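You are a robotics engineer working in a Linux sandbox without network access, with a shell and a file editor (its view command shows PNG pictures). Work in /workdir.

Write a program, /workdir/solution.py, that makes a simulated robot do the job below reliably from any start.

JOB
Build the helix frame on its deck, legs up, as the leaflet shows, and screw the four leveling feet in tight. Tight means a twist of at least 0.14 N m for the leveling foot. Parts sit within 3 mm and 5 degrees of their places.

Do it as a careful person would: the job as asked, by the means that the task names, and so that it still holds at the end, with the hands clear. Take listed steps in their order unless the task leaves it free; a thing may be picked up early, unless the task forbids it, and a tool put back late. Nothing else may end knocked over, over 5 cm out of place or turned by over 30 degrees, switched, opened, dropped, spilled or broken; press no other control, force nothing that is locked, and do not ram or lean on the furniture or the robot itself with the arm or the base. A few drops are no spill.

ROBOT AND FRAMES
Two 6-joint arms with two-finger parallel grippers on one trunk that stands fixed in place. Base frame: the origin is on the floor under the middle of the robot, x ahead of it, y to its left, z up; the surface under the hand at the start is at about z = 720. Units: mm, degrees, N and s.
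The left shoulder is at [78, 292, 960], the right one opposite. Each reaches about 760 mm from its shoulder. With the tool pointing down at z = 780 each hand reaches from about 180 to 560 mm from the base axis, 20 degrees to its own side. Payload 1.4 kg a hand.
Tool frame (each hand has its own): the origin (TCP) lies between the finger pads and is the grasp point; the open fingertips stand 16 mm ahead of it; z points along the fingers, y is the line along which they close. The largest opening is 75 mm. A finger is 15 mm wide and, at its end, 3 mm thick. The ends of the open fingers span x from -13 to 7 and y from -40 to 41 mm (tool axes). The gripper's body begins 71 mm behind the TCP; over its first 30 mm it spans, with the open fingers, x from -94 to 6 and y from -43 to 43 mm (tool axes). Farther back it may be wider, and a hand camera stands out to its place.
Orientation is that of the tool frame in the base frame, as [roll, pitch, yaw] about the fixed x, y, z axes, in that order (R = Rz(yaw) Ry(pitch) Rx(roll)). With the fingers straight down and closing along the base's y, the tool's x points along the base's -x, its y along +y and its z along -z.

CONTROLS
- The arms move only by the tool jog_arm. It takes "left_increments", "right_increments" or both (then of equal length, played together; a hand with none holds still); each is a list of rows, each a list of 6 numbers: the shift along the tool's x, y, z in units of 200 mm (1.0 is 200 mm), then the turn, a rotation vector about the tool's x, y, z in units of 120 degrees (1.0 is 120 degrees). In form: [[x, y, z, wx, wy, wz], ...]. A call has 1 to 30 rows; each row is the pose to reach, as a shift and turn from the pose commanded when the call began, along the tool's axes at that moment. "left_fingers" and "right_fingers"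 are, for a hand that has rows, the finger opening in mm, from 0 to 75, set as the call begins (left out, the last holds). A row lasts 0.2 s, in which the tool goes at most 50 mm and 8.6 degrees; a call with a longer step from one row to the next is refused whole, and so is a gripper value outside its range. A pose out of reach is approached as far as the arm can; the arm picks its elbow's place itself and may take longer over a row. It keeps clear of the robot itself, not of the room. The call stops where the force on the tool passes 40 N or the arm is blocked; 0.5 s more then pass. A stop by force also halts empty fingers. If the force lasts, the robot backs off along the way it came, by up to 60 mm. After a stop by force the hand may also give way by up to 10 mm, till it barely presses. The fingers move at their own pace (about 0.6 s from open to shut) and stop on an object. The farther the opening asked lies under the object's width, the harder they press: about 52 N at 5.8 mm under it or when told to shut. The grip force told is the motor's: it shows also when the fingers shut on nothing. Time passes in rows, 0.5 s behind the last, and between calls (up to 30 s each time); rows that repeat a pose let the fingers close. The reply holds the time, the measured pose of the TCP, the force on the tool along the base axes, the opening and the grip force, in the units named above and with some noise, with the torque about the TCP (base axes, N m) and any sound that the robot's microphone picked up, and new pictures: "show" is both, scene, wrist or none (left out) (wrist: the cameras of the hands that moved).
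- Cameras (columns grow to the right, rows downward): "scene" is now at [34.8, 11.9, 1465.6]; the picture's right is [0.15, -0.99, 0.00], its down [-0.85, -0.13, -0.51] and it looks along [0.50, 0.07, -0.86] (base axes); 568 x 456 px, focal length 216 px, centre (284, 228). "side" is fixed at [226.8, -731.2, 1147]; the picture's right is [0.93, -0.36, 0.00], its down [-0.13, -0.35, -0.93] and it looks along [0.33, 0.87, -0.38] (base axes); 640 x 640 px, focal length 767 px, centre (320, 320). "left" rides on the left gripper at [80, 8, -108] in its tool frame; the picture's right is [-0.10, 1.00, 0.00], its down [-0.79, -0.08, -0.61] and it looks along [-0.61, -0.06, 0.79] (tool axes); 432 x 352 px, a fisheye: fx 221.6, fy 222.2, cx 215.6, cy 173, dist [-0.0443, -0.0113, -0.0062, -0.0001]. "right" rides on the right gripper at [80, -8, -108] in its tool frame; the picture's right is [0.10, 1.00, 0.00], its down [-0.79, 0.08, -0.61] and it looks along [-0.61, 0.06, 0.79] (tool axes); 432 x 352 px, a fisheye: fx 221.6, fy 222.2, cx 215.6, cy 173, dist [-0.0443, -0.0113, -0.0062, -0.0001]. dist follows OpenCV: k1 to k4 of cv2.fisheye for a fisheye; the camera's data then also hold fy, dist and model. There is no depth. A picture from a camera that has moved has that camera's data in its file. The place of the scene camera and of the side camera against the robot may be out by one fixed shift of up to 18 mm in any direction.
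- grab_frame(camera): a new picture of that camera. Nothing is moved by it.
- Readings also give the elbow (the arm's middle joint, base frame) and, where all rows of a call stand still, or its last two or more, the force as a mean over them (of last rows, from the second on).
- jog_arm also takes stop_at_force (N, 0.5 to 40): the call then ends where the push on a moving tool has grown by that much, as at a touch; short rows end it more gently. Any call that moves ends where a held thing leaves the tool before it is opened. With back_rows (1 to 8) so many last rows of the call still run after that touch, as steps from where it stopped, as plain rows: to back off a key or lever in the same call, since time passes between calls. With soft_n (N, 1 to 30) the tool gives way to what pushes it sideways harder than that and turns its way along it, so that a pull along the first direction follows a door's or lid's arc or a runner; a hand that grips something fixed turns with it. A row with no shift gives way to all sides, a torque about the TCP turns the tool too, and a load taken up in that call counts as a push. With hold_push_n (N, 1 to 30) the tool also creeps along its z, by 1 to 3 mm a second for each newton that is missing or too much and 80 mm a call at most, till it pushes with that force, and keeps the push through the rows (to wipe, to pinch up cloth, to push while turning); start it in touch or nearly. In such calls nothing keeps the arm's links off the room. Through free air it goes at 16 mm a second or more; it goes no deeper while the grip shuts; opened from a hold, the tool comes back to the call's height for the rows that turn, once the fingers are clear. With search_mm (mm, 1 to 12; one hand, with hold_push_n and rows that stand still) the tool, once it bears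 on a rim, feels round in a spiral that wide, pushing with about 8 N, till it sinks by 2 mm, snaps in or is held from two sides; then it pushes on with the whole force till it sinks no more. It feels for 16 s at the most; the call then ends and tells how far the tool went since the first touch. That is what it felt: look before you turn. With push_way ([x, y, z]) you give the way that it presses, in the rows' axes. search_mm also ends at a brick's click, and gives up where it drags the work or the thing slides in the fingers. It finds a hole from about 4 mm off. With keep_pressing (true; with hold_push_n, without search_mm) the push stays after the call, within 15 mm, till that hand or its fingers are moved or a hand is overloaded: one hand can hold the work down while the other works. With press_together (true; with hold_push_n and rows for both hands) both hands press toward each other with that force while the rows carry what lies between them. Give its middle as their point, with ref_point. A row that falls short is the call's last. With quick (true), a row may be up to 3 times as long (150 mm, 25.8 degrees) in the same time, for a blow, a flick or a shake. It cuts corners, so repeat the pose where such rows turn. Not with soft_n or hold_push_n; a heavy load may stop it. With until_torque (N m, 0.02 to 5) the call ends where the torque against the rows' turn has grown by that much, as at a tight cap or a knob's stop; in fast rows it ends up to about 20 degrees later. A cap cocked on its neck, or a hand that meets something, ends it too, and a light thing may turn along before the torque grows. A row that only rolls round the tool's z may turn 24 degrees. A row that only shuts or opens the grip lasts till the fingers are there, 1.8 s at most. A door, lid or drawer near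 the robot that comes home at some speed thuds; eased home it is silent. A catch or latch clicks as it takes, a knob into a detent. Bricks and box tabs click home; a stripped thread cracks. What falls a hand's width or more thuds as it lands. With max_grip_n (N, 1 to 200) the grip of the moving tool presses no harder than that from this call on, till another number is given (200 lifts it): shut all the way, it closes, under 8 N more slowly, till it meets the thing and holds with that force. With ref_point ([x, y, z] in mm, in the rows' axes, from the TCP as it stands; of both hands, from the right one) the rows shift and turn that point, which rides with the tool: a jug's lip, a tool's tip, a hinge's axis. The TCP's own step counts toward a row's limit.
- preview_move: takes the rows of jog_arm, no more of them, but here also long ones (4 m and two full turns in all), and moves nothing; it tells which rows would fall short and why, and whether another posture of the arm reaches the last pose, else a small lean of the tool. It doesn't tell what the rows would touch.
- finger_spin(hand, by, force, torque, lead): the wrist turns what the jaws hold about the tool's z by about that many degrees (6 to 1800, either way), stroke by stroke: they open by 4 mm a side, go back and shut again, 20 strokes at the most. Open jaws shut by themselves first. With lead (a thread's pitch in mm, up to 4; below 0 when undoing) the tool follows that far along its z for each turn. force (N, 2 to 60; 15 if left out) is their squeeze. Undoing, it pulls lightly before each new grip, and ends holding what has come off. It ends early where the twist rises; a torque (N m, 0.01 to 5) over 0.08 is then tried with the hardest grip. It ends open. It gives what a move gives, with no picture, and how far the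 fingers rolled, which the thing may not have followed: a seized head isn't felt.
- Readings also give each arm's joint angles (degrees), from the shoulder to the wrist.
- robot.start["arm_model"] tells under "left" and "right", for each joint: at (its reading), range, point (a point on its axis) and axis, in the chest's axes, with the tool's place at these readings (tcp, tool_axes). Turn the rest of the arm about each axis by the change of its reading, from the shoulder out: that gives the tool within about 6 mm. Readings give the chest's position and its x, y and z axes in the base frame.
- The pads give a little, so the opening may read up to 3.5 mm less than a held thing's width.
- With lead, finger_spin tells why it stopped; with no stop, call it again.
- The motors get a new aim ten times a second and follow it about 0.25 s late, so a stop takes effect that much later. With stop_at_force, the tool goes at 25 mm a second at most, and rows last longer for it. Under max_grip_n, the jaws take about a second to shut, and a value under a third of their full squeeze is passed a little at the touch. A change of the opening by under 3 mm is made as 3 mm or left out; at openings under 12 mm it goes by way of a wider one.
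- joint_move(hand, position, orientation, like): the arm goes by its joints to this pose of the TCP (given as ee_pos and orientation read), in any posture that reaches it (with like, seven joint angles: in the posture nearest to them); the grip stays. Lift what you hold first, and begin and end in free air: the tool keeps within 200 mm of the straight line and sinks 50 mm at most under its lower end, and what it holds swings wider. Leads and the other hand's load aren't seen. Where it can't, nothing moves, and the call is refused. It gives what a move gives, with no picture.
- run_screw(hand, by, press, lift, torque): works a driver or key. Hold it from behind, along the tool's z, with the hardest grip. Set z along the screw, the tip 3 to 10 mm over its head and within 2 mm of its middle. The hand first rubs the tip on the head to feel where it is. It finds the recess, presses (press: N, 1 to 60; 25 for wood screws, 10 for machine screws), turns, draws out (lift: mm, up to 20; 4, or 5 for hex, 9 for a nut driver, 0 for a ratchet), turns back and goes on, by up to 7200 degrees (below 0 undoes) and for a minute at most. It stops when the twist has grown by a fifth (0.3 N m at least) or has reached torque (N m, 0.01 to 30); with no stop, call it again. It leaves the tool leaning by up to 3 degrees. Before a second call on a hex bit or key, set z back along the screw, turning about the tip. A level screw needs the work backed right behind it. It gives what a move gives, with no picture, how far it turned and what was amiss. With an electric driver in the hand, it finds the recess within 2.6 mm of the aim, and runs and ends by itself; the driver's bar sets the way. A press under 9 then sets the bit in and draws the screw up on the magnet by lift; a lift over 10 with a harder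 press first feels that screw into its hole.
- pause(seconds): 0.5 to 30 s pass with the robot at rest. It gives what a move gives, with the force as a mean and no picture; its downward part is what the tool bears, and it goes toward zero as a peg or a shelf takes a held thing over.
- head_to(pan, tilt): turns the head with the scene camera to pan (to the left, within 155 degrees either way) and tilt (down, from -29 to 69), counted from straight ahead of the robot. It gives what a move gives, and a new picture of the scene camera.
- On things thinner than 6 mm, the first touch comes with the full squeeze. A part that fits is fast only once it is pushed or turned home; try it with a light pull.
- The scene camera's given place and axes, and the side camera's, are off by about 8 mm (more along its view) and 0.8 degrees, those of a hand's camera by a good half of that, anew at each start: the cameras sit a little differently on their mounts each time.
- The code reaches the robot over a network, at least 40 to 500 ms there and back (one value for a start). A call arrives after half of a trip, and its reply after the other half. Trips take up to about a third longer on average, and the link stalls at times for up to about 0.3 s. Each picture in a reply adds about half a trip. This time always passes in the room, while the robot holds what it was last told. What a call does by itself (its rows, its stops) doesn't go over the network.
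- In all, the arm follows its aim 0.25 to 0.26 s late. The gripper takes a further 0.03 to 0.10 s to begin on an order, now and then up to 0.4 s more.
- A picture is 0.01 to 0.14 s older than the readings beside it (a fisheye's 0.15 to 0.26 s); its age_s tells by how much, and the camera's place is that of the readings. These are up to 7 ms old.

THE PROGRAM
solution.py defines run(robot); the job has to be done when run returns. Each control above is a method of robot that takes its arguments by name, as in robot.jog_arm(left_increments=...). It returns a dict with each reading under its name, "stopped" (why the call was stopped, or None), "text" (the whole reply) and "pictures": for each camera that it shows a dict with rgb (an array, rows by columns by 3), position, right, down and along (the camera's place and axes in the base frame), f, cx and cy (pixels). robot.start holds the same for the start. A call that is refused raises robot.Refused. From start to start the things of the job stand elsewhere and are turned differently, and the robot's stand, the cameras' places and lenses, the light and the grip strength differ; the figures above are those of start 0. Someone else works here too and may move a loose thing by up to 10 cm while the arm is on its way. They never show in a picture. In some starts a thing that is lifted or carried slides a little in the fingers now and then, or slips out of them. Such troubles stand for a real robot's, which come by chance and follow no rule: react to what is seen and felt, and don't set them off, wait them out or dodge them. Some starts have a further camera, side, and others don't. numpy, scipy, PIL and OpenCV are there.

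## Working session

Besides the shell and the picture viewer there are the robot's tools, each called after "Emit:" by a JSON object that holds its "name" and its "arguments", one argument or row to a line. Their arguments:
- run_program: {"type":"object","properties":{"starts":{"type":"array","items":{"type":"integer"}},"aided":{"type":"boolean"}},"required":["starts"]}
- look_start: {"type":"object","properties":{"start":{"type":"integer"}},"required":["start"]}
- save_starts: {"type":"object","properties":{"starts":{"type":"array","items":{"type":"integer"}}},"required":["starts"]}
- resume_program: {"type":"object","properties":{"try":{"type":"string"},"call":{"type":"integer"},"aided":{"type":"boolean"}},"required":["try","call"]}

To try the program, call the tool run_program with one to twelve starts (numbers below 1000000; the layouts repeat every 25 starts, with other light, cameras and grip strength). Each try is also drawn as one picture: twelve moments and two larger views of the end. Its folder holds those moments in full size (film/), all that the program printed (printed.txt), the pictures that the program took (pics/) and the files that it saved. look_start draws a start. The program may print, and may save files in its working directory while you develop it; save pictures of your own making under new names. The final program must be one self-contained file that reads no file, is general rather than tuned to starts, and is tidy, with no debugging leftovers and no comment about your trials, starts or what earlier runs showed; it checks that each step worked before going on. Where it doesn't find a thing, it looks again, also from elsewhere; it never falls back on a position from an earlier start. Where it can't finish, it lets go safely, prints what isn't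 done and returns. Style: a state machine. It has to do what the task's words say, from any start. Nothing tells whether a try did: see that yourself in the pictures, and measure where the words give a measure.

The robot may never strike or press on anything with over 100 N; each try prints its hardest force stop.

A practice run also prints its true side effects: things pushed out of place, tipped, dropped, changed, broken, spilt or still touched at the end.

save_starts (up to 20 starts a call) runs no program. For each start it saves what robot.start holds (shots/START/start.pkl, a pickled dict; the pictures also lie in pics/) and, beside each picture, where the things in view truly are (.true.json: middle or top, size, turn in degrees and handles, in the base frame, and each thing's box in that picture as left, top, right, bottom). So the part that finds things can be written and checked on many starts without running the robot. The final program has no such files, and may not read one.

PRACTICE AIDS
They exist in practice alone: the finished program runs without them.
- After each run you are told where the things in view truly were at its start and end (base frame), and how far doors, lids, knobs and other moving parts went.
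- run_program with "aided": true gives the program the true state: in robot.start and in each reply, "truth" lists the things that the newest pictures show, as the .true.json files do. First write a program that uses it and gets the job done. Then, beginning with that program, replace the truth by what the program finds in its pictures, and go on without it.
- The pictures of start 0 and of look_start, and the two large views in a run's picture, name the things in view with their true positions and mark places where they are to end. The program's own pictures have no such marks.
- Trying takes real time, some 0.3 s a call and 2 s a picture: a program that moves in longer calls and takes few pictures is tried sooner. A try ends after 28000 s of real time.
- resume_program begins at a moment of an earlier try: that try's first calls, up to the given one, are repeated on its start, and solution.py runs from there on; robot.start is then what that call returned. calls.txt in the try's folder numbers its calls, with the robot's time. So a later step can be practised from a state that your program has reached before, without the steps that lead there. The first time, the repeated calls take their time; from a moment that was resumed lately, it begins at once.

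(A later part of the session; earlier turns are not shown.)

```bash
cd /workdir/dev; cat src/30_view.py src/40_kin.py
```

```text
# ---------------------------------------------------------------- pictures

class View:
    """One picture with its lens and the camera pose that came with it."""

    def __init__(self, picture):
        self.rgb = np.asarray(picture["rgb"])
        self.image = cv2.GaussianBlur(self.rgb.astype(np.float32), (0, 0), 0.6)
        self.focal = np.array([picture["f"], picture.get("fy", picture["f"])], float)
        self.centre = np.array([picture["cx"], picture["cy"]], float)
        self.dist = picture.get("dist")
        axes = np.array([picture["right"], picture["down"], picture["along"]], float).T
        self.given = rigid(square_up(axes), picture["position"])
        self.pose = self.given
        self.inside = np.zeros(self.rgb.shape[:2], bool)
        self.inside[3:-3, 3:-3] = True
        if self.dist is not None:
            rows, columns = np.indices(self.inside.shape)
            self.inside &= np.hypot(columns - self.centre[0], rows - self.centre[1]) < 0.95 * self.focal[0]
        self.usable = self.inside & ~self._robot()

    def _robot(self):
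        """The robot's large black parts, and the black corners of a fisheye picture."""
        top = self.image.max(2)
        chroma = top - self.image.min(2)
        white = np.percentile(top, 90)
        dark = ((top < 0.42 * white) & (chroma < 0.3 * top + 4)).astype(np.uint8)
        dark = cv2.morphologyEx(dark, cv2.MORPH_OPEN, np.ones((2, 2), np.uint8))
        _, labels, stats, _ = cv2.connectedComponentsWithStats(dark)
        large = stats[:, cv2.CC_STAT_AREA] > 2500
        large[0] = False
        return cv2.dilate(large[labels].astype(np.uint8), np.ones((7, 7), np.uint8)) > 0

    def _bend(self, angle):
        t = angle * angle
        k = self.dist
        return angle * (1 + t * (k[0] + t * (k[1] + t * (k[2] + t * k[3]))))

    def project(self, points):
        """Pixels of points given in the camera's frame."""
        xy, z = points[..., :2], points[..., 2:]
        if self.dist is None:
            return xy / np.maximum(z, 1.0) * self.focal + self.centre
        radius = np.linalg.norm(xy, axis=-1, keepdims=True) + 1e-9
        angle = np.arctan2(radius, z)
        bent = self._bend(np.minimum(angle, 1.3)) + np.maximum(angle - 1.3, 0)
        return xy * bent / radius * self.focal + self.centre

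    def rays(self, pixels):
        """Unit directions of pixels, in the camera's frame."""
        xy = (np.asarray(pixels, float) - self.centre) / self.focal
        radius = np.linalg.norm(xy, axis=-1, keepdims=True) + 1e-9
        angle = np.arctan(radius)
        if self.dist is not None:
            grid = np.linspace(0, 1.3, 400)
            angle = np.interp(radius, self._bend(grid), grid)
        return np.concatenate([xy / radius * np.sin(angle), np.cos(angle)], -1)

    def pixels(self, points):
        """Pixels of points given in the base frame."""
        return self.project(carry(inv(self.pose), points))

    def on_level(self, pixels, z):
        """Where the rays of these pixels meet the level z."""
        ray = self.rays(pixels) @ self.pose[:3, :3].T
        eye = self.pose[:3, 3]
        return eye + ray * (z - eye[2]) / np.minimum(ray[..., 2:], -1e-3)

    def sample(self, pixels, image=None):
        image = self.image if image is None else image
        flat = np.asarray(pixels, np.float32).reshape(-1, 2)
        padded = np.zeros((-(-max(len(flat), 1) // 512) * 512, 2), np.float32)
        padded[:len(flat)] = flat
        out = cv2.remap(image, padded.reshape(-1, 512, 2), None, cv2.INTER_LINEAR, borderMode=cv2.BORDER_REPLICATE)
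        return out.reshape(-1, *image.shape[2:])[:len(flat)].reshape(*np.shape(pixels)[:-1], *image.shape[2:])

    def clear(self, pixels, mask=None):
        mask = self.usable if mask is None else mask
        p = np.rint(pixels).astype(int)
        inside = (p >= 0).all(-1) & (p[..., 0] < mask.shape[1]) & (p[..., 1] < mask.shape[0])
        return inside & mask[p[..., 1].clip(0, mask.shape[0] - 1), p[..., 0].clip(0, mask.shape[1] - 1)]


# ---------------------------------------------------------------- fitting shapes to edges

class Trace:
    """The edge points of one shape that a view shows, and where the picture has them."""

    def __init__(self, view, bodies, index):
        shape, pose = bodies[index][:2]
        self.view, self.index, self.pose = view, index, pose
        self.weight = bodies[index][2]
        eye = inv(pose)[:3, 3]
        sight = eye - shape.points
        sight /= np.linalg.norm(sight, axis=1)[:, None]
        face, flank = (sight * shape.face).sum(1), (sight * shape.flank).sum(1)
        pixels = view.project(carry(pose, shape.points))
        self.mask = view.inside if shape.black else view.usable
        pick = np.flatnonzero(((face > 0.1) | (flank > 0.1)) & view.clear(pixels, self.mask))
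        for other, other_pose, _ in bodies:
            if len(pick) and not shape.black:
                into = inv(other_pose) @ pose
                pick = pick[~other.hides(carry(into, eye), carry(into, shape.points[pick]))]
        points = shape.points[pick]
        tangent = view.project(carry(pose, points + shape.along[pick])) - pixels[pick]
        scale = np.linalg.norm(tangent, axis=1) + 1e-9
        tangent /= scale[:, None]
        normal = tangent[:, ::-1] * (1, -1)
        outward = ((view.project(carry(pose, points + shape.flank[pick])) - pixels[pick]) * normal).sum(1)
        self.normal = normal * np.where(outward < 0, -1, 1)[:, None]
        self.tangent, self.points, self.pick, self.shape = tangent, points, pick, shape
        self.signed = shape.signed[pick] & ((face[pick] > 0.1) | shape.black)
        self.tint = shape.tint[pick]
        self.trust = np.where(self.signed, 1.0, 0.5) * np.clip(scale / 0.7, 0.15, 1.0)
        self.start = pixels[pick]

    def scan(self, reach):
        """Edge strength along each point's normal, in steps of half a pixel."""
        steps = np.arange(-2 * reach - 2, 2 * reach + 3) / 2
        line = self.start[:, None] + steps[:, None] * self.normal[:, None]
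        profile = sum(self.view.sample(line + side * self.tangent[:, None]) for side in (-1.2, 0, 1.2)) / 3
        drop = (profile[:, :-2] - profile[:, 2:]) / (profile[:, 1:-1].mean(2, keepdims=True) + 25)
        raw = profile[:, :-2] - profile[:, 2:]
        signed = self.signed[:, None]
        self.sharp = np.where(signed, (raw * self.tint[:, None]).sum(2), np.linalg.norm(raw, axis=2))
        self.strength = np.where(signed, (drop * self.tint[:, None]).sum(2), np.linalg.norm(drop, axis=2))
        self.strength = np.maximum(self.strength, 0) * self.view.clear(line[:, 1:-1], self.mask)
        self.steps = steps[1:-1]

    def match(self, reach):
        """Picks the likeliest edge within reach pixels of each point."""
        self.scan(reach)
        s = self.sharp
        peak = (s[:, 1:-1] >= s[:, :-2]) & (s[:, 1:-1] > s[:, 2:])
        strength = np.minimum(self.strength[:, 1:-1], 0.25) * peak
        best = (strength * np.exp(-0.5 * (self.steps[1:-1] / (0.7 * reach)) ** 2)).argmax(1)
        rows = np.arange(len(s))
        a, b, c = (s[rows, best + i] for i in range(3))
        self.offset = self.steps[best + 1] + 0.25 * (a - c) / np.minimum(a - 2 * b + c, -1e-6)
        self.quality = np.clip((strength[rows, best] - 0.025) / 0.1, 0, 1)
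        self.offset[self.quality == 0] = 0

    def sensitivity(self):
        """Pixels that each point moves along its normal as the shape shifts and turns (mm, degrees)."""
        seen = carry(self.pose, self.points)
        slope = np.array([((self.view.project(seen + 0.01 * axis) - self.start) * self.normal).sum(1) / 0.01
                          for axis in np.eye(3)]).T
        return np.hstack([slope, np.radians(np.cross(seen - self.pose[:3, 3], slope))])


class Fit:
    """Fits parameters so that shapes lie on the edges that one or more views show.

    layout(x) gives, for each view, a list of (shape, pose in the camera's frame, weight); a
    shape of weight 0 only hides others. sigma is how far each parameter is likely to be from 0.
    """

    def __init__(self, views, layout, sigma, start=None):
        self.views, self.layout = views, layout
        self.sigma = np.array(sigma, float)
        self.x = np.zeros(len(sigma)) if start is None else np.array(start, float)
        self.motions = None

    def _trace(self):
        self.traces = [(v, Trace(view, bodies, i))
                       for v, (view, bodies) in enumerate(zip(self.views, self.layout(self.x)))
                       for i, body in enumerate(bodies) if body[2] > 0]

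    def _jacobian(self):
        if self.motions is None:
            scenes = [self.layout(self.x + step) for step in np.eye(len(self.x)) * 0.01]
            self.motions = [np.array([gap(t.pose, scene[v][t.index][1]) for scene in scenes]).T / 0.01
                            for v, t in self.traces]
        return np.vstack([t.sensitivity() @ motion for (_, t), motion in zip(self.traces, self.motions)])

    def _joined(self, name):
        return np.concatenate([getattr(t, name) for _, t in self.traces])

    def refine(self, reaches=(6, 4, 3, 2, 2)):
        self.motions = None
        for reach in reaches:
            self._trace()
            for _, trace in self.traces:
                trace.match(reach)
            jacobian, offset = self._jacobian(), self._joined("offset")
            base = np.concatenate([t.quality * t.trust * t.weight for _, t in self.traces])
            step = np.zeros(len(self.x))
            for width in np.geomspace(0.6 * reach, 0.22 * reach, 5):
                weight = base / (1 + ((offset - jacobian @ step) / width) ** 2) ** 2
                self.normal = jacobian.T @ (jacobian * weight[:, None]) + np.diag(self.sigma ** -2)
                step = np.linalg.solve(self.normal, jacobian.T @ (weight * offset) - self.x / self.sigma ** 2)
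            self.x = self.x + step
            rest = np.split(offset - jacobian @ step, np.cumsum([len(t.points) for _, t in self.traces])[:-1])
            for (_, trace), residual in zip(self.traces, rest):
                trace.residual = residual
                trace.good = (abs(residual) < 0.8) & (trace.quality > 0.15)
        self.spread = np.sqrt(np.diag(np.linalg.inv(self.normal)))
        return self

    def support(self, index=None, view=None):
        """The share of the visible edge that was found where it should be, and its amount."""
        chosen = [t for v, t in self.traces if index in (None, t.index) and view in (None, v)]
        found = sum((t.trust * t.good).sum() for t in chosen)
        return found / (sum(t.trust.sum() for t in chosen) + 1e-6), found

    def search(self, scale=1.0, reach=24, seeds=3, draws=1500):
        """Looks for the best fit within about scale times sigma of the present parameters."""
        self._trace()
        for _, trace in self.traces:
            trace.scan(reach)
        trust = np.concatenate([t.trust * t.weight for _, t in self.traces]).astype(np.float32)
        if len(trust) < 10:
            return self.refine((2,))
        strength = np.minimum(self._joined("strength"), 0.15)
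        jacobian = (2 * self._jacobian()).astype(np.float32)
        rng = np.random.default_rng(0)
        few = rng.permutation(len(trust))[:400]
        strength, jacobian, trust = strength[few], jacobian[few], trust[few]
        rows, middle = np.arange(len(few))[:, None], strength.shape[1] // 2
        sigma = self.sigma * scale

        def scores(steps, blur):
            table = ndimage.gaussian_filter1d(ndimage.maximum_filter1d(strength, int(blur) + 1), blur, mode="constant")
            table[:, [0, -1]] = 0
            at = np.rint(jacobian @ steps.T.astype(np.float32) + middle).astype(int).clip(0, 2 * middle)
            return trust @ table[rows, at] / trust.sum() - 0.0005 * ((steps / sigma) ** 2).sum(1)

        steps = rng.normal(size=(draws, len(sigma))) * sigma
        steps[0] = 0
        for blur in (6.0, 4.0, 3.0, 2.0):
            steps = steps[np.argsort(-scores(steps, blur))[:draws // 25]]
            shape = np.linalg.inv(jacobian.T @ jacobian / (len(few) * blur ** 2) + np.diag(sigma ** -2.0))
            jitter = rng.normal(size=(len(steps) * 24, len(sigma))) @ np.linalg.cholesky(shape).T * 0.6
            steps = np.vstack([steps, np.repeat(steps, 24, axis=0) + jitter])
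        starts = []
        for step in steps[np.argsort(-scores(steps, 2.0))]:
            if all(np.std(jacobian @ (step - other)) > 5 for other in starts):
                starts.append(step)
            if len(starts) == seeds:
                break
        origin, results = self.x, []
        for step in starts:
            self.x = origin + step
            share, amount = self.refine((5, 3, 2)).support()
            results.append((share * amount ** 0.5, self.x))
        self.x = max(results, key=lambda result: result[0])[1]
        return self.refine((3, 2, 2))
# ---------------------------------------------------------------- arm kinematics

JOINTS = [0, 1, 3, 4, 5, 6]  # of the seven readings, those that belong to real joints


class Chain:
    """Kinematics of one arm: a turning base, three hinges in one plane and a two-axis wrist."""

    def __init__(self, model, chest):
        self.at = np.array(model["at"])[JOINTS]
        self.axes = np.array([unit(model["axis"][i]) for i in JOINTS])
        self.points = np.array(model["point"])[JOINTS] + chest
        self.limits = np.array(model["range"])[JOINTS]
        self.home = rigid(square_up(np.array(model["tool_axes"]).T), np.array(model["tcp"]) + chest)
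        self.sign = round(self.axes[0, 2])
        tool, points, _ = self.links([0, 0, 90, 0, 90, 0])
        self.base = np.array([*points[0, :2], points[1, 2]])
        self.shoulder = points[1, 0] - points[0, 0]
        self.upper = points[2, 2] - points[1, 2]
        fore = points[3] - points[2]
        self.fore, self.crook = norm(fore), math.degrees(math.atan2(fore[2], fore[0]))
        self.wrist = points[4, 0] - points[3, 0]
        self.centre = carry(inv(tool), [points[4, 0], points[3, 1], points[3, 2]])

    def links(self, angles):
        """The tool's pose, and a point and the axis of each joint."""
        pose, points, axes = np.eye(4), [], []
        for point, axis, angle in zip(self.points, self.axes, np.asarray(angles) - self.at):
            points.append(carry(pose, point))
            axes.append(pose[:3, :3] @ axis)
            matrix = rot(axis * angle)
            pose = pose @ rigid(matrix, point - matrix @ point)
        return pose @ self.home, np.array(points), np.array(axes)

    def pose(self, angles):
        return self.links(angles)[0]

    def jacobian(self, angles):
        tool, points, axes = self.links(angles)
        return np.vstack([np.radians(np.cross(axes, tool[:3, 3] - points)).T, axes.T])

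    def sharpen(self, angles, pose):
        """The coarsely rounded joint readings, refined by the tool's pose as read."""
        jacobian = self.jacobian(angles)
        return angles + np.linalg.solve(jacobian.T @ jacobian + np.eye(6), jacobian.T @ gap(self.pose(angles), pose))

    def weight(self, angles):
        """Roughly the torque, in N m, that the arm's own weight puts on each joint."""
        tool, points, axes = self.links(angles)
        centres = np.array([points[0], (points[1] + points[2]) / 2, (points[2] + points[3]) / 2,
                            (points[3] + points[4]) / 2, points[5], carry(tool, (-44, 0, -85))])
        mass = np.triu(np.tile([0, 1.5, 1.0, 0.45, 0.4, 0.6], (6, 1)))
        lever = mass @ centres - mass.sum(1)[:, None] * points
        return 9.81e-3 * (lever[:, 0] * axes[:, 1] - lever[:, 1] * axes[:, 0])

    def solve(self, pose):
        """Joint angles for a tool pose, and the room left to the nearest limit (below 0: none)."""
        x, y, z = carry(pose, self.centre) - self.base
        swing = math.atan2(y, x)
        c, s = math.cos(swing), math.sin(swing)
        m = np.array([[c, s, 0], [-s, c, 0], [0, 0, 1]]) @ pose[:3, :3]
        dip = math.atan2(-m[2, 2], m[0, 2])
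        side = math.asin(max(-1.0, min(1.0, m[1, 2])))
        roll = math.atan2(m[1, 0], m[1, 1])
        out = math.hypot(x, y) - self.shoulder - self.wrist * math.cos(dip)
        up = z + self.wrist * math.sin(dip)
        stretch = math.hypot(out, up)
        spare = self.upper + self.fore - stretch
        cosine = (stretch ** 2 - self.upper ** 2 - self.fore ** 2) / (2 * self.upper * self.fore)
        bend = math.acos(max(-1.0, min(1.0, cosine)))
        lean = math.atan2(out, up) - math.atan2(self.fore * math.sin(bend), self.upper + self.fore * math.cos(bend))
        angles = np.degrees([self.sign * swing, lean, bend, dip - lean - bend, -self.sign * side, self.sign * roll])
        angles += (0, 0, self.crook, 90 - self.crook, 90, 0)
        room = min((angles - self.limits[:, 0]).min(), (self.limits[:, 1] - angles).min(), spare / 2)
        return angles, room
```

```bash
cd /workdir/dev; cat src/50_world.py src/55_survey.py src/60_arm.py
```

```text
# ---------------------------------------------------------------- what is known about the scene

HANDS = ("left", "right")
BASES = ("deck", "joist rack", "leg rack")
SAG = np.array([0, 0.08, 0.05, 0.7, 0.3, 0.3])  # degrees that each joint yields per N m, unseen by its motor
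PLAY = np.array([0.9, 0.9, 0.9, 0.25, 0.25, 0.25])  # error of the tool's pose that is new at each place
DOUBTS = {
    **{(hand, key): sigma for hand in HANDS for key, sigma in (
        ("zero", [1.0, 1.2, 1.2, 2.4, 1.8, 1.8]), ("sag", [0, 0.08, 0.15, 0.3, 0.3, 0.3]), ("base", [10, 6, 4]),
        ("mount", [4, 4, 4.5, 0.3, 0.3, 0.3]), ("play", PLAY))},
    "scene": [8, 8, 8, 0.6, 0.6, 0.6],
    **{base: [0, 0, 0] for base in BASES},
}


class Item:
    """A shape with its pose in a parent frame: the deck, a rack or a hand."""

    def __init__(self, kind, shape, parent, pose):
        self.kind, self.shape, self.parent, self.pose = kind, shape, parent, pose
        self.traced = True


class World:
    """A Kalman filter over the arms' errors, the cameras' mounts and the places of deck and racks."""

    def __init__(self, start):
        ends = np.cumsum([len(sigma) for sigma in DOUBTS.values()])
        self.slots = {key: slice(end - len(sigma), end) for (key, sigma), end in zip(DOUBTS.items(), ends)}
        self.mean = np.zeros(ends[-1])
        self.cov = np.diag(np.concatenate(list(DOUBTS.values())) ** 2)
        self.chains = {hand: Chain(start["arm_model"][hand], np.array(start["chest position"])) for hand in HANDS}
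        self.angles, self.openings, self.items = {}, {}, []
        self.read(start)
        self.mounts = {hand: inv(self.chains[hand].pose(self.angles[hand])) @ View(start["pictures"][hand]).given
                       for hand in HANDS}
        self.scene_camera = View(start["pictures"]["scene"]).given

    def read(self, reply):
        for hand in HANDS:
            angles = self.chains[hand].sharpen(np.array(reply[hand + "_joint angles"])[JOINTS],
                                               rigid(from_euler(reply[hand + "_orientation"]), reply[hand + "_ee_pos"]))
            kept = math.exp(-norm(angles - self.angles.get(hand, angles)) / 15)
            at = self.slots[hand, "play"]
            self.mean[at] *= kept
            self.cov[at] *= kept
            self.cov[:, at] *= kept
            self.cov[at, at] += np.diag(PLAY ** 2 * (1.03 - kept ** 2))
            self.angles[hand], self.openings[hand] = angles, reply[hand + "_opening"]

    def place(self, base, pose, sigma=(10, 10, 2)):
        at = self.slots[base]
        self.mean[at] = pose[0, 3], pose[1, 3], yaw_of(pose)
        self.cov[at] = self.cov[:, at] = 0
        self.loosen(base, sigma)

    def loosen(self, base, sigma):
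        self.cov[self.slots[base], self.slots[base]] += np.diag(np.square(sigma, dtype=float))

    def _bent(self, hand, angles, state):
        sag = (SAG + state[self.slots[hand, "sag"]]) * self.chains[hand].weight(angles)
        return state[self.slots[hand, "zero"]] + sag

    def _offset(self, hand, state):
        return state[self.slots[hand, "play"]] + np.r_[state[self.slots[hand, "base"]], 0, 0, 0]

    def tool(self, hand, angles=None, state=None):
        """The true pose of the tool at these readings."""
        angles = self.angles[hand] if angles is None else angles
        state = self.mean if state is None else state
        return nudge(self.chains[hand].pose(angles + self._bent(hand, angles, state)), self._offset(hand, state))

    def readings(self, hand, pose):
        """The joint readings at which the tool truly has this pose, and the room left to their limits."""
        chain = self.chains[hand]
        angles, room = chain.solve(nudge(pose, -self._offset(hand, self.mean)))
        angles = angles - self._bent(hand, angles, self.mean)
        ends = min((angles - chain.limits[:, 0]).min(), (chain.limits[:, 1] - angles).min())
        return angles, min(room, ends, angles[2] - chain.crook - 8)

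    def frame(self, name, state=None):
        state = self.mean if state is None else state
        if name in HANDS:
            return self.tool(name, state=state)
        if name in BASES:
            x, y, yaw = state[self.slots[name]]
            return planar(x, y, TABLE, yaw)
        if name == "scene camera":
            return nudge(self.scene_camera, state[self.slots["scene"]])
        if name == "table":
            return shift(z=TABLE)
        hand = name.split()[0]
        return self.tool(hand, state=state) @ nudge(self.mounts[hand], state[self.slots[hand, "mount"]])

    def pose(self, item):
        return self.frame(item.parent) @ item.pose

    def attach(self, item, parent):
        item.pose, item.parent = inv(self.frame(parent)) @ self.pose(item), parent

    def view(self, reply, camera):
        view = View(reply["pictures"][camera])
        view.camera = camera
        view.pose = self.frame(camera + " camera")
        if camera in HANDS:
            mask_hand(view, self.frame(camera), self.openings[camera])
        return view

    def _sensitivity(self, names):
        """How the named frames shift and turn with the state."""
        blocks = []
        for name in names:
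            block, pose, owner = np.zeros((6, len(self.mean))), self.frame(name), name.replace(" camera", "")
            for key, at in self.slots.items():
                if owner in (key, key[0]):
                    for i in range(at.start, at.stop):
                        state = self.mean.copy()
                        state[i] += 0.01
                        block[:, i] = gap(pose, self.frame(name, state)) / 0.01
            blocks.append(block)
        return np.vstack(blocks)

    def _cast(self, view, free):
        """The items that matter in a view, each with the weight of its edges."""
        cast = []
        for item in self.items:
            points = carry(self.pose(item), item.shape.points[::7])
            distance = np.linalg.norm(points - view.pose[:3, 3], axis=1)
            if item in free or view.clear(view.pixels(points), view.inside).any():
                near = view.camera == "scene" or distance.min() < 330
                weight = 1.0 if item in free or item.parent == "deck" else 0.5 * near
                cast.append((item, weight * (item in free or item.traced)))
        holding = any(item.parent == view.camera for item in self.items)
        if view.camera in HANDS and not holding and self.openings[view.camera] > 15:
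            cast += [(Item("finger", FINGERS[side], view.camera, shift(y=side * self.openings[view.camera] / 2)), 0.3)
                     for side in FINGERS]
        return cast

    def observe(self, views, free=None, wide=False):
        """Fits all that the views show. free maps items to how far their own poses may be off.

        Returns the fit, with share[item] and amount[item]; the estimate changes only if it is sound.
        """
        free = free or {}
        casts = [self._cast(view, free) for view in views]
        names = sorted({view.camera + " camera" for view in views} | {i.parent for cast in casts for i, _ in cast})
        poses = [self.frame(name) for name in names]
        link = self._sensitivity(names)
        variance, modes = np.linalg.eigh(link @ self.cov @ link.T)
        modes, variance = modes[:, variance > 1e-5], variance[variance > 1e-5]
        count, root = len(variance), modes * np.sqrt(variance)

        def own_pose(item, x):
            if item not in free:
                return item.pose
            at = count + 6 * list(free).index(item)
            return item.pose @ twist(x[at:at + 6] * free[item])

        def layout(x):
            frames = dict(zip(names, map(nudge, poses, (root @ x[:count]).reshape(-1, 6))))
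            eyes = [inv(frames[view.camera + " camera"]) for view in views]
            return [[(item.shape, eye @ frames[item.parent] @ own_pose(item, x), weight) for item, weight in cast]
                    for eye, cast in zip(eyes, casts)]

        fit = Fit(views, layout, np.ones(count + 6 * len(free)))
        if wide or fit.refine().support()[0] < 0.75:
            fit.x[:] = 0
            fit.search(1.3, 30 if wide else 16)
        fit.sound = fit.support()[0] > 0.55 and fit.support()[1] > 60
        fit.share, fit.amount = {}, {}
        for item in self.items:
            traces = [t for v, t in fit.traces if casts[v][t.index][0] is item]
            fit.amount[item] = sum((t.trust * t.good).sum() for t in traces)
            fit.share[item] = fit.amount[item] / (sum(t.trust.sum() for t in traces) + 1e-6)
        if fit.sound:
            gain = self.cov @ link.T @ modes / np.sqrt(variance)
            self.mean += gain @ fit.x[:count]
            self.cov += gain @ (np.linalg.inv(fit.normal)[:count, :count] - np.eye(count)) @ gain.T
            for item, pose in [(item, own_pose(item, fit.x)) for item in free]:
                item.pose = pose
            for view in views:
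                view.pose = self.frame(view.camera + " camera")
        return fit
# ---------------------------------------------------------------- finding things in the scene picture

CELL = 4.0
GRID = np.stack(np.meshgrid(np.arange(120, 900, CELL), np.arange(-720, 720, CELL), indexing="ij"), -1)
OUTLINES = {"deck": (330, 270), "joist rack": (340, 250), "leg rack": (280, 200)}


def top_view(view, z):
    """The picture as from straight above the level z, with grey things made grey."""
    pixels = view.pixels(np.dstack([GRID, np.full(GRID.shape[:2], z)]))
    image = view.sample(pixels) + 1.0
    middle = image[(abs(GRID[..., 0] - 620) < 270) & (abs(GRID[..., 1]) < 420)]
    middle = middle[middle.sum(1) > 0.6 * np.median(middle.sum(1))]
    warmth = middle[:, 0] / middle[:, 2]
    return image / np.median(middle[warmth < np.percentile(warmth, 45)], axis=0), view.clear(pixels)


def woodiness(image):
    return np.clip(((image[..., 0] - image[..., 2]) / image.sum(2) - 0.05) / 0.07, 0, 1).astype(np.float32)


def rectangles(wood, size, count):
    """The poses at which a rectangle of this size best covers wood and little of what is round it."""
    offsets = np.stack(np.meshgrid(*[np.arange(-58, 59) * CELL] * 2, indexing="ij"), -1)
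    yaws, scores = np.arange(-90, 90, 5), []
    for yaw in yaws:
        outside = (abs(offsets @ rot((0, 0, yaw))[:2, :2]) - np.array(size) / 2).max(2)
        inner, ring = outside < 0, (outside >= 0) & (outside < 14)
        kernel = (inner / inner.sum() - 0.7 * ring / ring.sum()).astype(np.float32)
        scores.append(cv2.filter2D(wood, -1, kernel, borderType=cv2.BORDER_CONSTANT))
    scores, found = np.array(scores), []
    for _ in range(count):
        k, i, j = np.unravel_index(scores.argmax(), scores.shape)
        found.append(planar(*GRID[i, j], TABLE, yaws[k]))
        scores[np.ix_(abs(wrap(yaws - yaws[k], 180)) < 25, abs(GRID[:, 0, 0] - GRID[i, j, 0]) < 35,
                      abs(GRID[0, :, 1] - GRID[i, j, 1]) < 35)] = -1
    return found


def locate(view, base, items):
    """The pose of the deck or a rack that carries these items, and how well it fits."""
    image, _ = top_view(view, TABLE + 12)
    eye, best = inv(view.pose), (0.0, None)
    for guess in rectangles(woodiness(image), OUTLINES[base], 9):
        for start in (guess, guess @ turn(z=180))[:1 if base == "deck" else 2]:
            def place(x):
                return start @ planar(x[0], x[1], x[2], x[3])

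            def layout(x):
                return [[(item.shape, eye @ place(x) @ item.pose, 1.0) for item in items]]

            fit = Fit([view], layout, [14, 14, 4, 3]).search(reach=14, seeds=2, draws=600)
            share, amount = fit.support()
            inner = [t.good.mean() for _, t in fit.traces if len(t.good) > 20]
            score = min(share, np.mean(inner or [0])) * min(1.0, amount / 60)
            if score > best[0]:
                best = score, place(fit.x)
    return best[1], best[0]


def table_edge(view, deck):
    """How far ahead of the robot the table begins, in front of the deck."""
    image, clear = top_view(view, TABLE)
    corners = carry(deck, [(x, y, 0) for x in (-165, 165) for y in (-135, 135)])
    near = int((corners[:, 0].min() - 14 - GRID[0, 0, 0]) / CELL)
    columns = abs(GRID[0, :, 1] - deck[1, 3]) < 110
    strip = np.median(image[near::-1, columns], axis=1)
    level = np.median(strip[:3], axis=0)
    other = (abs(np.log(strip / level)).max(1) > 0.3) | ~clear[near::-1, columns].any(1)
    return GRID[near, 0, 0] - CELL * (other.argmax() if other.any() else near) + CELL / 2
# ---------------------------------------------------------------- moving an arm

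SHAKE = np.array([0.3, 1.2, -1.1, 1.0, 0.6, 0.7])  # a swing, in degrees, that just frees each joint from its friction


class Arm:
    """Sends rows to one arm, and keeps track of the joint angles that its motors aim at."""

    def __init__(self, robot, world, hand):
        self.robot, self.world, self.hand = robot, world, hand
        self.chain = world.chains[hand]
        self.aim = world.angles[hand]
        self.droop = np.array([0, -0.08, -0.25, 0.15, 0, 0])
        self.reply = robot.start

    @property
    def angles(self):
        return self.world.angles[self.hand]

    @property
    def tool(self):
        return self.world.tool(self.hand)

    @property
    def opening(self):
        return self.world.openings[self.hand]

    def take(self, reply):
        self.reply = reply
        self.world.read(reply)
        if reply["stopped"]:
            self.aim = self.angles
        return reply

    def jump(self, angles):
        """A free move by the joints, after which the aim is known exactly."""
        pose, self.aim = self.chain.pose(angles), angles
        return self.take(self.robot.joint_move(
            hand=self.hand, position=pose[:3, 3].tolist(), orientation=to_euler(pose[:3, :3]).tolist(),
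            like=np.insert(angles, 2, 0).tolist()))

    def rows(self, aims):
        back = inv(self.chain.pose(self.aim))
        steps = [back @ self.chain.pose(aim) for aim in aims]
        return [[*(step[:3, 3] / 200).tolist(), *(rotvec(step[:3, :3]) / 120).tolist()] for step in steps]

    def spaced(self, aims, pace=44.0):
        """The aims, with more between them wherever a step would be too long."""
        out, last = [], self.aim
        for aim in aims:
            for count in itertools.count(1):
                poses = [self.chain.pose(q) for q in np.linspace(last, aim, count + 1)]
                steps = np.array([gap(a, b) for a, b in zip(poses, poses[1:])]).reshape(-1, 2, 3)
                if (np.linalg.norm(steps, axis=2) < (pace, 8.2)).all():
                    break
            out += list(np.linspace(last, aim, count + 1)[1:])
            last = aim
        return out

    def play(self, aims, fingers=None, pace=44.0, show=None, **options):
        aims = self.spaced(aims, pace)
        if fingers is not None:
            options[self.hand + "_fingers"] = float(fingers)
        for first in range(0, len(aims), 30):
            part = aims[first:first + 30]
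            if show and first + 30 >= len(aims):
                options["show"] = show
            options[self.hand + "_increments"], self.aim = self.rows(part), part[-1]
            if self.take(self.robot.jog_arm(**options))["stopped"]:
                break
        return self.reply

    def shaken(self, poses, sizes=1.2):
        """Aims that swing about these poses, so that friction leaves no joint behind."""
        sizes = np.broadcast_to(sizes, len(poses))
        return [self.world.readings(self.hand, pose)[0] + self.droop + SHAKE * size * (-1) ** k
                for k, (pose, size) in enumerate(zip(poses, sizes))]

    def line(self, goal, step=12.0):
        """Aims along the straight way from where the tool is meant to be to a pose."""
        start = self.world.tool(self.hand, self.aim)
        way = gap(start, goal)
        count = max(1, math.ceil(max(norm(way[:3]) / step, norm(way[3:]) / 6)))
        return [self.world.readings(self.hand, nudge(start, way * (k + 1) / count))[0] for k in range(count)]

    def settle(self, goal, **options):
        """Brings the tool to rest on a pose in free air, and learns how far it droops there."""
        wanted = self.world.readings(self.hand, goal)[0]
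        reply = self.play(self.shaken([goal] * 14, [*np.linspace(1.6, 0.6, 13), 0]), **options)
        self.droop = self.droop + 0.35 * (wanted - self.angles)
        return reply

    def grip(self, opening, **options):
        return self.play([self.aim] * 3, fingers=opening, **options)
```

```bash
cd /workdir/dev; cat build.py devlib.py rec.py replay.py expbase.py exp5.py exp6.py
```

```text
import sys,glob,os
skip=('90',) if len(sys.argv)>1 and not os.environ.get('MAIN') else ()
parts=[open(f).read().strip('\n') for f in sorted(glob.glob('/workdir/dev/src/*.py')) if os.path.basename(f)[:2] not in skip]
parts+=[open(f).read().strip('\n') for f in sys.argv[1:]]
open('/workdir/solution.py','w').write('\n\n\n'.join(parts)+'\n')
compile(open('/workdir/solution.py').read(),'solution.py','exec')
import glob, json, pickle, os, sys
def source(skip=()):
    return '\n\n'.join(open(f).read() for f in sorted(glob.glob('/workdir/dev/src/*.py')) if os.path.basename(f)[:2] not in skip)
for _f in sorted(glob.glob('/workdir/dev/src/*.py')):
    exec(compile(open(_f).read(),_f,'exec'))
np.set_printoptions(precision=2,suppress=True,linewidth=170)
def loadpic(base):
    p=json.load(open(base+'.json')); p['rgb']=cv2.imread(base+'.png')[:,:,::-1].copy(); return p
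def things(s):
    seen={}
    for f in sorted(glob.glob(f'/workdir/shots/{s}/pics/*.true.json')):
        for t in json.load(open(f))['things']: seen[(t['name'],tuple(t['centre']))]=t
    return list(seen.values())
def overlay(fit,v=0,sc=2):
    view=fit.views[v]
    im=cv2.resize(view.rgb[:,:,::-1],None,fx=sc,fy=sc,interpolation=cv2.INTER_CUBIC).copy()
    scene=fit.layout(fit.x)
    for k,t in fit.traces:
        if k!=v: continue
        uv=view.project(carry(scene[v][t.index][1],t.points))
        for p,g in zip(uv,t.good):
            c=np.rint((p+0.5)*sc-0.5).astype(int)
            cv2.circle(im,(int(c[0]),int(c[1])),1,(0,200,0) if g else (255,0,255),-1)
    return im
def sheet(ims,cols,path='/tmp/a.png'):
    h=max(i.shape[0] for i in ims);w=max(i.shape[1] for i in ims)
    out=np.zeros((h*(-(-len(ims)//cols)),w*cols,3),np.uint8)
    for k,i in enumerate(ims): out[k//cols*h:k//cols*h+i.shape[0],k%cols*w:k%cols*w+i.shape[1]]=i
    cv2.imwrite(path,out)
def records(run):
    import glob
    d=run if os.path.isdir(str(run)) else glob.glob(f'/workdir/runs/{run}*')[0]
    out=[];f=open(d+'/rec.pkl','rb')
    while True:
        try: n,k,r=pickle.load(f)
        except Exception: break
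        for p in (r.get('pictures') or {}).values(): p['rgb']=cv2.imdecode(p['rgb'],1)
        out.append((n,k,r))
    return out
import pickle as _pk, time as _tm
class Recorder:
    """dev only: logs every call and reply"""
    def __init__(self, robot):
        self._r=robot; self.start=robot.start; self.Refused=robot.Refused; self.f=open('rec.pkl','wb'); self.n=0
        _pk.dump(('start',{},self.slim(robot.start)),self.f); self.f.flush()
    def slim(self,r):
        r=dict(r)
        if r.get('pictures'):
            r['pictures']={c:dict(p,rgb=cv2.imencode('.png',np.ascontiguousarray(p['rgb']))[1]) for c,p in r['pictures'].items()}
        return r
    def __getattr__(self,name):
        def call(**k):
            r=getattr(self._r,name)(**k); self.n+=1
            _pk.dump((name,k,self.slim(r)),self.f); self.f.flush(); return r
        return call
_LOG=open('log.txt','a') if not globals().get('OFFLINE') else None
def log(*a):
    np.set_printoptions(precision=2,suppress=True,linewidth=200)
    print(*a,file=_LOG,flush=True)
"""python3 replay.py RUN files... : run the experiment offline on recorded replies. exposes FITS {call: fit}"""
from devlib import *
import devlib,builtins
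class Done(Exception): pass
class Fake:
    class Refused(Exception): pass
    def __init__(s,R): s.R=R;s.start=R[0][2];s.n=0
    def __getattr__(s,name):
        def call(**k):
            s.n+=1
            if s.n>=len(s.R) or s.R[s.n][0]!=name: raise Done(f'{s.n} {name}')
            return s.R[s.n][2]
        return call
def replay(run,files,upto=None,quiet=True):
    R=records(run)[:upto];g=devlib.__dict__;g['OFFLINE']=True
    for f in files: exec(compile(open(f).read(),f,'exec'),g)
    g['Recorder']=lambda r:r
    g['log']=(lambda *a:None) if quiet else print
    robot=Fake(R);fits={};orig=World.observe
    def observe(self,*a,**k):
        f=orig(self,*a,**k);fits.setdefault(robot.n,[]).append(f);f.frozen=f.layout(f.x);f.layout=lambda x,z=f.frozen:z;g['WORLD']=self;return f
    World.observe=observe
    try: g['run'](robot)
    except Done as e: print('replay ended',e)
    World.observe=orig
    return R,fits
def kit():
    return {'deck':[Item('deck',DECK,'deck',np.eye(4))],
     'joist rack':[Item('rack',JOIST_RACK,'joist rack',np.eye(4))]+[Item(k,JOISTS[k],'joist rack',b) for k,b in JOIST_BERTHS],
     'leg rack':[Item('rack',LEG_RACK,'leg rack',np.eye(4))]+[Item('leg',LEG,'leg rack',b) for b in LEG_BERTHS]}
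def down(p,yaw=0,pitch=0): return rigid(rot((0,0,yaw))@rot((0,180-pitch,0)),p)
class X:
    def __init__(s,robot):
        s.robot=robot=Recorder(robot);s.W=W=World(robot.start);s.A={h:Arm(robot,W,h) for h in HANDS}
        for h,y in(('left',310),('right',-390)): s.A[h].jump(W.readings(h,down((270,y,980)))[0])
        v=W.view(robot.grab_frame(camera='scene'),'scene');s.K=kit()
        for b,items in s.K.items():
            P,sc=locate(v,b,items);W.place(b,P,(14,14,2));W.items+=items
        W.observe([v])
    def look(s,h,free=None,wide=False,r=None):
        r=r or s.A[h].reply
        if h not in (r.get('pictures') or {}): r=s.robot.grab_frame(camera=h)
        b=inv(s.W.frame('deck'))@s.W.tool(h);v=s.W.view(r,h);f=s.W.observe([v],free,wide)
        log(s.robot.n,'look',h,f.sound,np.round(f.support(),2),'innov',gap(b,inv(s.W.frame('deck'))@s.W.tool(h)),[(i.kind,round(f.share[i],2),int(f.amount[i])) for i in free or {}])
        return f
    def go(s,h,T,**k):
        q,room=s.W.readings(h,T)
        if room<0: log('NO ROOM',room,T[:3,3])
        return s.A[h].play([q,q],**k)
    def say(s,h,tag,ref=None):
        a=s.A[h];r=a.reply
        log(s.robot.n,tag,'t',r['clock'],'F',r[h+'_contact_force'],'M',r[h+'_torque'],'open',r[h+'_opening'],r[h+'_grasp_force'],'lag',a.aim-a.angles,'err',None if ref is None else gap(ref,a.tool),r['stopped'] or '')
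        extra=[l for l in r['text'].split('\n') if not l.startswith(('left','right','clock','chest','head'))]
        if extra: log('   ',extra)
def twistof(T): return gap(np.eye(4),T)
def keyframes(keys,fn):
    out=[];last=np.array(keys[0][1],float)
    for n,v in keys:
        out+=[fn(*(last+(np.array(v)-last)*(k+1)/n)) for k in range(n)];last=np.array(v,float)
    return out
def pick_joist(x,h,j,seatfn,ss=(-20,-40,20,40)):
    W=x.W;a=x.A[h];best=None
    for s_ in ss:
        for tilt in(0,10,20):
            for flip in(0,180):
                G=down((s_,0,-8),0,tilt);S=seatfn()@turn(z=flip)
                sc=min(15,*[W.readings(h,shift(z=u)@P@G)[1] for P in(W.pose(j),S) for u in(0,70)])-abs(s_+30)*.02-tilt*.1
                if best is None or sc>best[0]: best=sc,G,flip,s_,tilt
    _,G,flip=best[:3];log('grasp',best[0],best[2:])
    x.go(h,shift(z=45)@W.pose(j)@G,fingers=30,show='wrist');x.look(h,{j:np.array([3,.5,0,0,0,.3])})
    T=W.pose(j)@G
    a.play(a.line(T));a.settle(T,show='wrist');x.look(h);x.say(h,'at joist',W.pose(j)@G)
    a.grip(0);W.attach(j,h)
    P=inv(j.pose);e=rotvec(P[:3,:3]@G[:3,:3].T);P=rigid(rot((0,e[1],0))@G[:3,:3],P[:3,3]*(1,0,1));j.pose=inv(P)
    a.play(a.line(shift(z=70)@a.tool))
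    return G,flip
INHAND=np.array([1,.1,1,.1,.5,.1])
def run(robot):
    x=X(robot);W=x.W;h='left';a=x.A[h]
    D=lambda:W.frame('deck')
    x.go(h,down(D()[:3,3]+(-20,200,170),-30),show='wrist');x.look(h,wide=True)
    j=x.K['joist rack'][1]
    G,flip=pick_joist(x,h,j,lambda:D()@shift(z=FRAME_TOP))
    a.droop=a.droop+np.linalg.solve(a.chain.jacobian(a.angles),[1,0,1.3,0,0,0])
    seat=lambda:D()@shift(z=FRAME_TOP)@turn(z=flip)
    x.go(h,shift(z=60)@seat()@inv(j.pose),show='wrist');x.look(h,{j:INHAND*(4,1,4,1,4,1)});log('inhand',gap(inv(G),j.pose))
    a.play(a.line(shift(z=22)@seat()@inv(j.pose)));a.settle(shift(z=20)@seat()@inv(j.pose),show='wrist');x.look(h,{j:INHAND});log('at',twistof(inv(seat())@W.pose(j)))
    p=np.array([-45,4.5,-47])
    for e in((0,0,0),(1.2,1.2,.4),(-1.2,-1.2,-.4)):
        for m in 'ABCD':
            def tool(dx,dy,dz,roll,pitch):
                return seat()@planar(e[0],e[1],0,e[2])@shift(*(p+(dx,dy,dz)))@turn(y=pitch)@turn(x=-roll)@shift(*-p)@inv(j.pose)
            size=1.0
            if m=='A': stages=[[(4,(-3,-3,13,10,0)),(6,(-3,-3,1,10,0)),(10,(9,-3,1,10,0))],[(1,(9,-3,1,10,0)),(8,(7,8,1,10,0))],[(1,(7,8,1,10,0)),(10,(5,6,0,-1,0)),(6,(2,2,-7,0,0))]]
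            if m=='B': stages=[[(4,(-3,-3,15,10,0)),(6,(-3,-3,2,10,0))],[(1,(-3,-3,2,10,0)),(12,(8,7,2,10,0))],[(1,(8,7,2,10,0)),(10,(5,5,1,-1,0)),(6,(2,2,-7,0,0))]];p[0]=75
            if m=='C': stages=[[(4,(-3,-3,15,10,2)),(6,(-3,-3,2,10,2))],[(1,(-3,-3,2,10,2)),(12,(8,7,2,10,2))],[(1,(8,7,2,10,2)),(10,(5,5,1,-1,0)),(6,(2,2,-7,0,0))]];size=1.4
            if m=='D': stages=[[(5,(0,0,12,0,0)),(8,(0,0,3,0,0))],[(1,(0,0,3,0,0))]+[(1,(r*math.cos(t),r*math.sin(t),3.5,0,0)) for r,t in zip(np.linspace(2,5,28),np.arange(28)*.8)],[(2,(0,0,3,0,0)),(5,(0,0,-5,0,0))]];size=1.6
            for st in stages:
                poses=keyframes(st,tool);poses=poses+poses[-1:]*(len(poses)%2)
                a.play(a.shaken(poses+poses[-1:],[size]*len(poses)+[0]));r=a.reply
                P=inv(seat())@W.pose(j)
                log('  ',m,carry(P,(0,4.5,-47))-(0,4.5,-47),twistof(P)[3:],r[h+'_contact_force'])
            d0=D();W.loosen('deck',(2,2,.5));x.look(h,{j:INHAND})
            log('RES',m,e,twistof(inv(seat())@W.pose(j)),'deck',gap(d0,D())[[0,1,5]])
            up=keyframes([(2,(0,0,2,0,0)),(6,(0,0,20,0,0))],lambda *v:seat()@shift(*v[:3])@inv(j.pose))
            a.play(a.shaken(up+up[-1:]*2,[1.2]*8+[0,0]),show='wrist');W.loosen('deck',(1,1,.3));x.look(h,{j:INHAND})
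def run(robot):
    x=X(robot);W=x.W;h='right';a=x.A[h]
    D=lambda:W.frame('deck');L=lambda:W.frame('leg rack')
    tr=x.robot.grab_frame(camera='scene')['truth']
    legs=np.array(sorted([t['centre'] for t in tr if t['name']=='frame leg']));d=legs[-1]-legs[0]
    LT=planar(*legs.mean(0)[:2],720,np.degrees(np.arctan2(d[1],d[0])))@shift(0,50)
    feet=sorted([t for t in tr if 'foot' in t['name'] and t['tilt']==0],key=lambda t:t['centre'][0])
    for p,yaw in(((0,90,190),20),((-40,40,190),-20)):
        x.go(h,down(L()[:3,3]+p,yaw),show='wrist');x.look(h,wide=True)
    for n,f in enumerate(feet[:2]):
        top=carry(inv(LT),f['centre'])+(0,0,12.5);log('foot',f)
        F=lambda u:L()@down(top+(0,0,u),0)@shift(2,0,0)
        x.go(h,F(110),fingers=46);a.play(a.line(F(40)));a.settle(F(30),show='wrist');x.look(h)
        a.play(a.shaken([F(u) for u in np.linspace(30,4,8)]));a.settle(F(4),show='wrist');x.look(h)
        a.grip(0,show='wrist',max_grip_n=30);x.say(h,'gripped',F(4))
        held=inv(a.tool)@L()@shift(*top);held[1,3]=0
        a.play(a.line(shift(z=130)@a.tool)+[],show='wrist')
        leg=x.K['leg rack'][1+n]
        T=lambda u,dx=0,dy=0:W.pose(leg)@shift(dx,dy,25.5+u)@inv(held)
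        x.go(h,T(25));a.settle(T(12),show='wrist');x.look(h,{leg:np.array([.5,.5,0,.3,.3,.5])});x.say(h,'over',T(0))
        a.settle(T(5),show='wrist');x.look(h);x.say(h,'over',T(0))
        poses=[T(u) for u in np.linspace(5,-4,8)]+[T(-4,r*math.cos(t),r*math.sin(t)) for r,t in zip(np.linspace(1,3,14),np.arange(14)*.9)]+[T(-5)]*3
        a.play(a.shaken(poses,[1.5]*24+[0]),show='wrist');x.look(h);x.say(h,'in',T(0))
        a.play(a.shaken([T(-10)]*6,[1.2]*5+[0]),show='wrist');x.look(h);x.say(h,'pressed',T(0));log([t for t in a.reply['truth'] if 'foot' in t['name'] and t['centre'][2]>790])
        if n==1:
            a.grip(46,show='wrist');x.look(h);x.say(h,'released',T(0));log([t for t in a.reply['truth'] if 'foot' in t['name'] and t['centre'][2]>790])
            a.settle(T(-4),show='wrist');x.look(h)
        for k in range(4):
            r=a.take(x.robot.finger_spin(hand=h,by=1080,force=15,torque=.2,lead=1.0));x.say(h,'spun',T(0));log(r['text'][-600:])
            r=x.robot.grab_frame(camera=h);x.look(h,r=r);log([t for t in r['truth'] if 'foot' in t['name'] and t['centre'][2]>790])
        a.aim=a.angles;a.play(a.line(shift(z=60)@a.tool),fingers=46);a.jump(a.angles)
    # pull the deck by the near right bracket
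    x.go(h,down(D()[:3,3]+(-40,-90,190),0),fingers=30,show='wrist');x.look(h,wide=True)
    c=min([(i*117,j*71) for i in(1,-1) for j in(1,-1)],key=lambda c:carry(D(),(*c,0))[:2]@(1,1))
    Gs=[D()@down((*c,45),yaw) for yaw in(0,180)];G=max(Gs,key=lambda G:W.readings(h,G)[1])
    x.go(h,shift(z=40)@G);a.settle(shift(z=25)@G,show='wrist');x.look(h);a.play(a.line(G));a.settle(G);a.grip(0,max_grip_n=200);x.say(h,'bracket',G)
    for k in range(1,4):
        a.play(a.line(shift(x=-28*k)@G,6)+[],show='wrist');x.say(h,'pull',shift(x=-28*k)@G);log([t['centre']+[t['yaw']] for t in a.reply['truth'] if 'deck' in t['name']])
    a.grip(30);a.play(a.line(shift(z=90)@a.tool))
```

```bash
cd /workdir; ls runs; cut -c1-420 runs/010_start43/log.txt | grep -v "look" | head -60
```

```text
003_start2
004_start0
005_start18
005_start2
005_start21
005_start6
006_start18
006_start6
007_start18
007_start2
007_start21
007_start6
008_start2
008_start43
008_start6
009_start2
009_start21
009_start23
009_start4
009_start43
009_start6
010_start11
010_start43
010_start6
foot {'name': 'leveling foot', 'centre': [275.0, -245.0, 739.0], 'size': [30.0, 30.0, 26.0], 'yaw': -72.0, 'tilt': 0, 'foot_top_z': [726.0, 751.0]}
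12 gripped t 27.9 F [0.2, -0.1, 2.4] M [0.05, 0.02, -0.01] open 28.3 28.5 lag [ 0.07  0.26  0.24 -0.6   0.41  0.03] err [ 0.99  0.74  2.5   0.57  0.1  -0.11] 
15 over t 35.7 F [1.4, -0.4, -0.7] M [0.01, -0.01, -0.03] open 28.3 27.9 lag [ 0.03 -0.22  0.05  0.05 -0.09 -0.15] err [ 0.14  0.74 11.31  0.19  0.05 -0.29] 
16 over t 39.3 F [-0.4, 0.8, -1.1] M [0.0, 0.01, 0.03] open 28.3 28.0 lag [-0.04  0.02 -0.06  0.05 -0.13 -0.19] err [ 0.69 -0.2   4.97 -0.12 -0.22 -0.04] 
17 in t 45.2 F [-2.9, -0.6, 0.0] M [0.01, -0.08, 0.05] open 28.3 28.4 lag [-0.07  0.24 -0.55  0.48 -0.04  0.21] err [-0.   -0.51 -5.91  0.02 -0.48  0.24] 
18 pressed t 47.2 F [0.3, 0.3, 3.0] M [-0.05, -0.03, -0.03] open 28.0 28.0 lag [-0.04  0.35  0.45 -0.78 -0.24 -0.13] err [-0.05 -0.16 -7.1  -0.32  0.15  0.19] 
[{'name': 'leveling foot', 'centre': [279.0, -315.0, 832.0], 'size': [30.0, 30.0, 26.0], 'yaw': -72.0, 'tilt': 1, 'foot_top_z': [819.0, 845.0]}]
19 spun t 120.4 F [1.2, -0.3, 0.7] M [-0.02, 0.02, 0.03] open 74.5 0.1 lag [  13.54   14.32  -15.88    1.67    0.64 -124.44] err [  -0.65   -5.68  -17.12    0.28    1.7  -137.72] 
    ['fingers rolled: 113.0', 'strokes: 5']
sp_force: 0.2
left_joint angles: [-2.3, -4.1, 0.0, 108.1, 75.7, 89.9, -2.2]
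left_elbow: [61.0, 299.8, 1222.9]
right_ee_pos: [275.7, -320.8, 840.8]
right_orientation: [-179.9, -0.9, 45.8]
right_contact_force: [1.2, -0.3, 0.7]
right_mean force: [0.88, -0.11, 0.19]
right_torque: [-0.02, 0.02, 0.03]
right_opening: 74.5
right_grasp_force: 0.1
right_joint angles: [-16.5, -8.3, 0.0, 146.0, 42.0, 89.1, 117.7]
right_elbow: [43.0, -294.9, 1221.1]
chest position: [-0.0, 0.0, 960.0]
chest axes: [[1.0, 0.0, 0.0], [0.0, 1.0, 0.0], [0.0, 0.0, 1.0]]
head pan, tilt: [6.3, 60.2]
fingers rolled: 113.0
strokes: 5
[{'name': 'leveling foot', 'centre': [279.0, -315.0, 832.0], 'size': [30.0, 30.0, 26.0], 'yaw': 179.0, 'tilt': 0, 'foot_top_z': [819.0, 844.0]}]
21 spun t 186.3 F [-0.5, 0.3, -0.1] M [-0.01, 0.02, 0.01] open 0.0 39.7 lag [0. 0. 0. 0. 0. 0.] err [  6.43   0.71 -18.91   0.08   0.64 -57.87] the grip shut on nothing
    ['fingers rolled: 79.0', 'strokes: 3', 'stopped: the grip shut on nothing']
[-2.3, -4.2, 0.0, 108.1, 75.7, 89.9, -2.3]
left_elbow: [61.0, 299.8, 1222.9]
right_ee_pos: [283.6, -315.7, 838.1]
right_orientation: [179.4, -0.2, 125.6]
right_contact_force: [-0.5, 0.3, -0.1]
right_mean force: [-0.28, 0.06, 0.77]
right_torque: [-0.01, 0.02, 0.01]
right_opening: 0.0
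right_grasp_force: 39.7
right_joint angles: [-12.0, 5.7, 0.0, 133.0, 41.1, 89.5, 42.4]
right_elbow: [105.0, -310.0, 1223.0]
chest position: [-0.0, 0.0, 960.0]
chest axes: [[1.0, 0.0, 0.0], [0.0, 1.0, 0.0], [0.0, 0.0, 1.0]]
head pan, tilt: [6.3, 60.2]
fingers rolled: 79.0
strokes: 3
stopped: the grip shut on nothing
[{'name': 'leveling foot', 'centre': [266.0, -295.0, 832.0], 'size': [30.0, 30.0, 26.0], 'yaw': 115.0, 'tilt': 13, 'foot_top_z': [815.0, 848.0]}]
23 spun t 188.8 F [0.0, -0.2, 0.1] M [0.03, 0.01, -0.01] open 0.0 40.2 lag [0. 0. 0. 0. 0. 0.] err [  5.95  -0.45 -18.71   0.46   0.74 -57.91] the jaws are shut, and hold nothing
    ['fingers rolled: 0.0', 'strokes: 0', 'stopped: the jaws are shut, and hold nothing']
2, 0.0, 108.1, 75.7, 89.9, -2.3]
left_elbow: [61.0, 299.8, 1222.9]
right_ee_pos: [283.5, -315.7, 838.0]
right_orientation: [179.4, -0.2, 125.6]
right_contact_force: [0.0, -0.2, 0.1]
right_mean force: [-0.04, -0.16, 0.72]
right_torque: [0.03, 0.01, -0.01]
right_opening: 0.0
right_grasp_force: 40.2
right_joint angles: [-12.0, 5.7, 0.0, 133.0, 41.0, 89.5, 42.4]
right_elbow: [105.0, -310.0, 1223.0]
```

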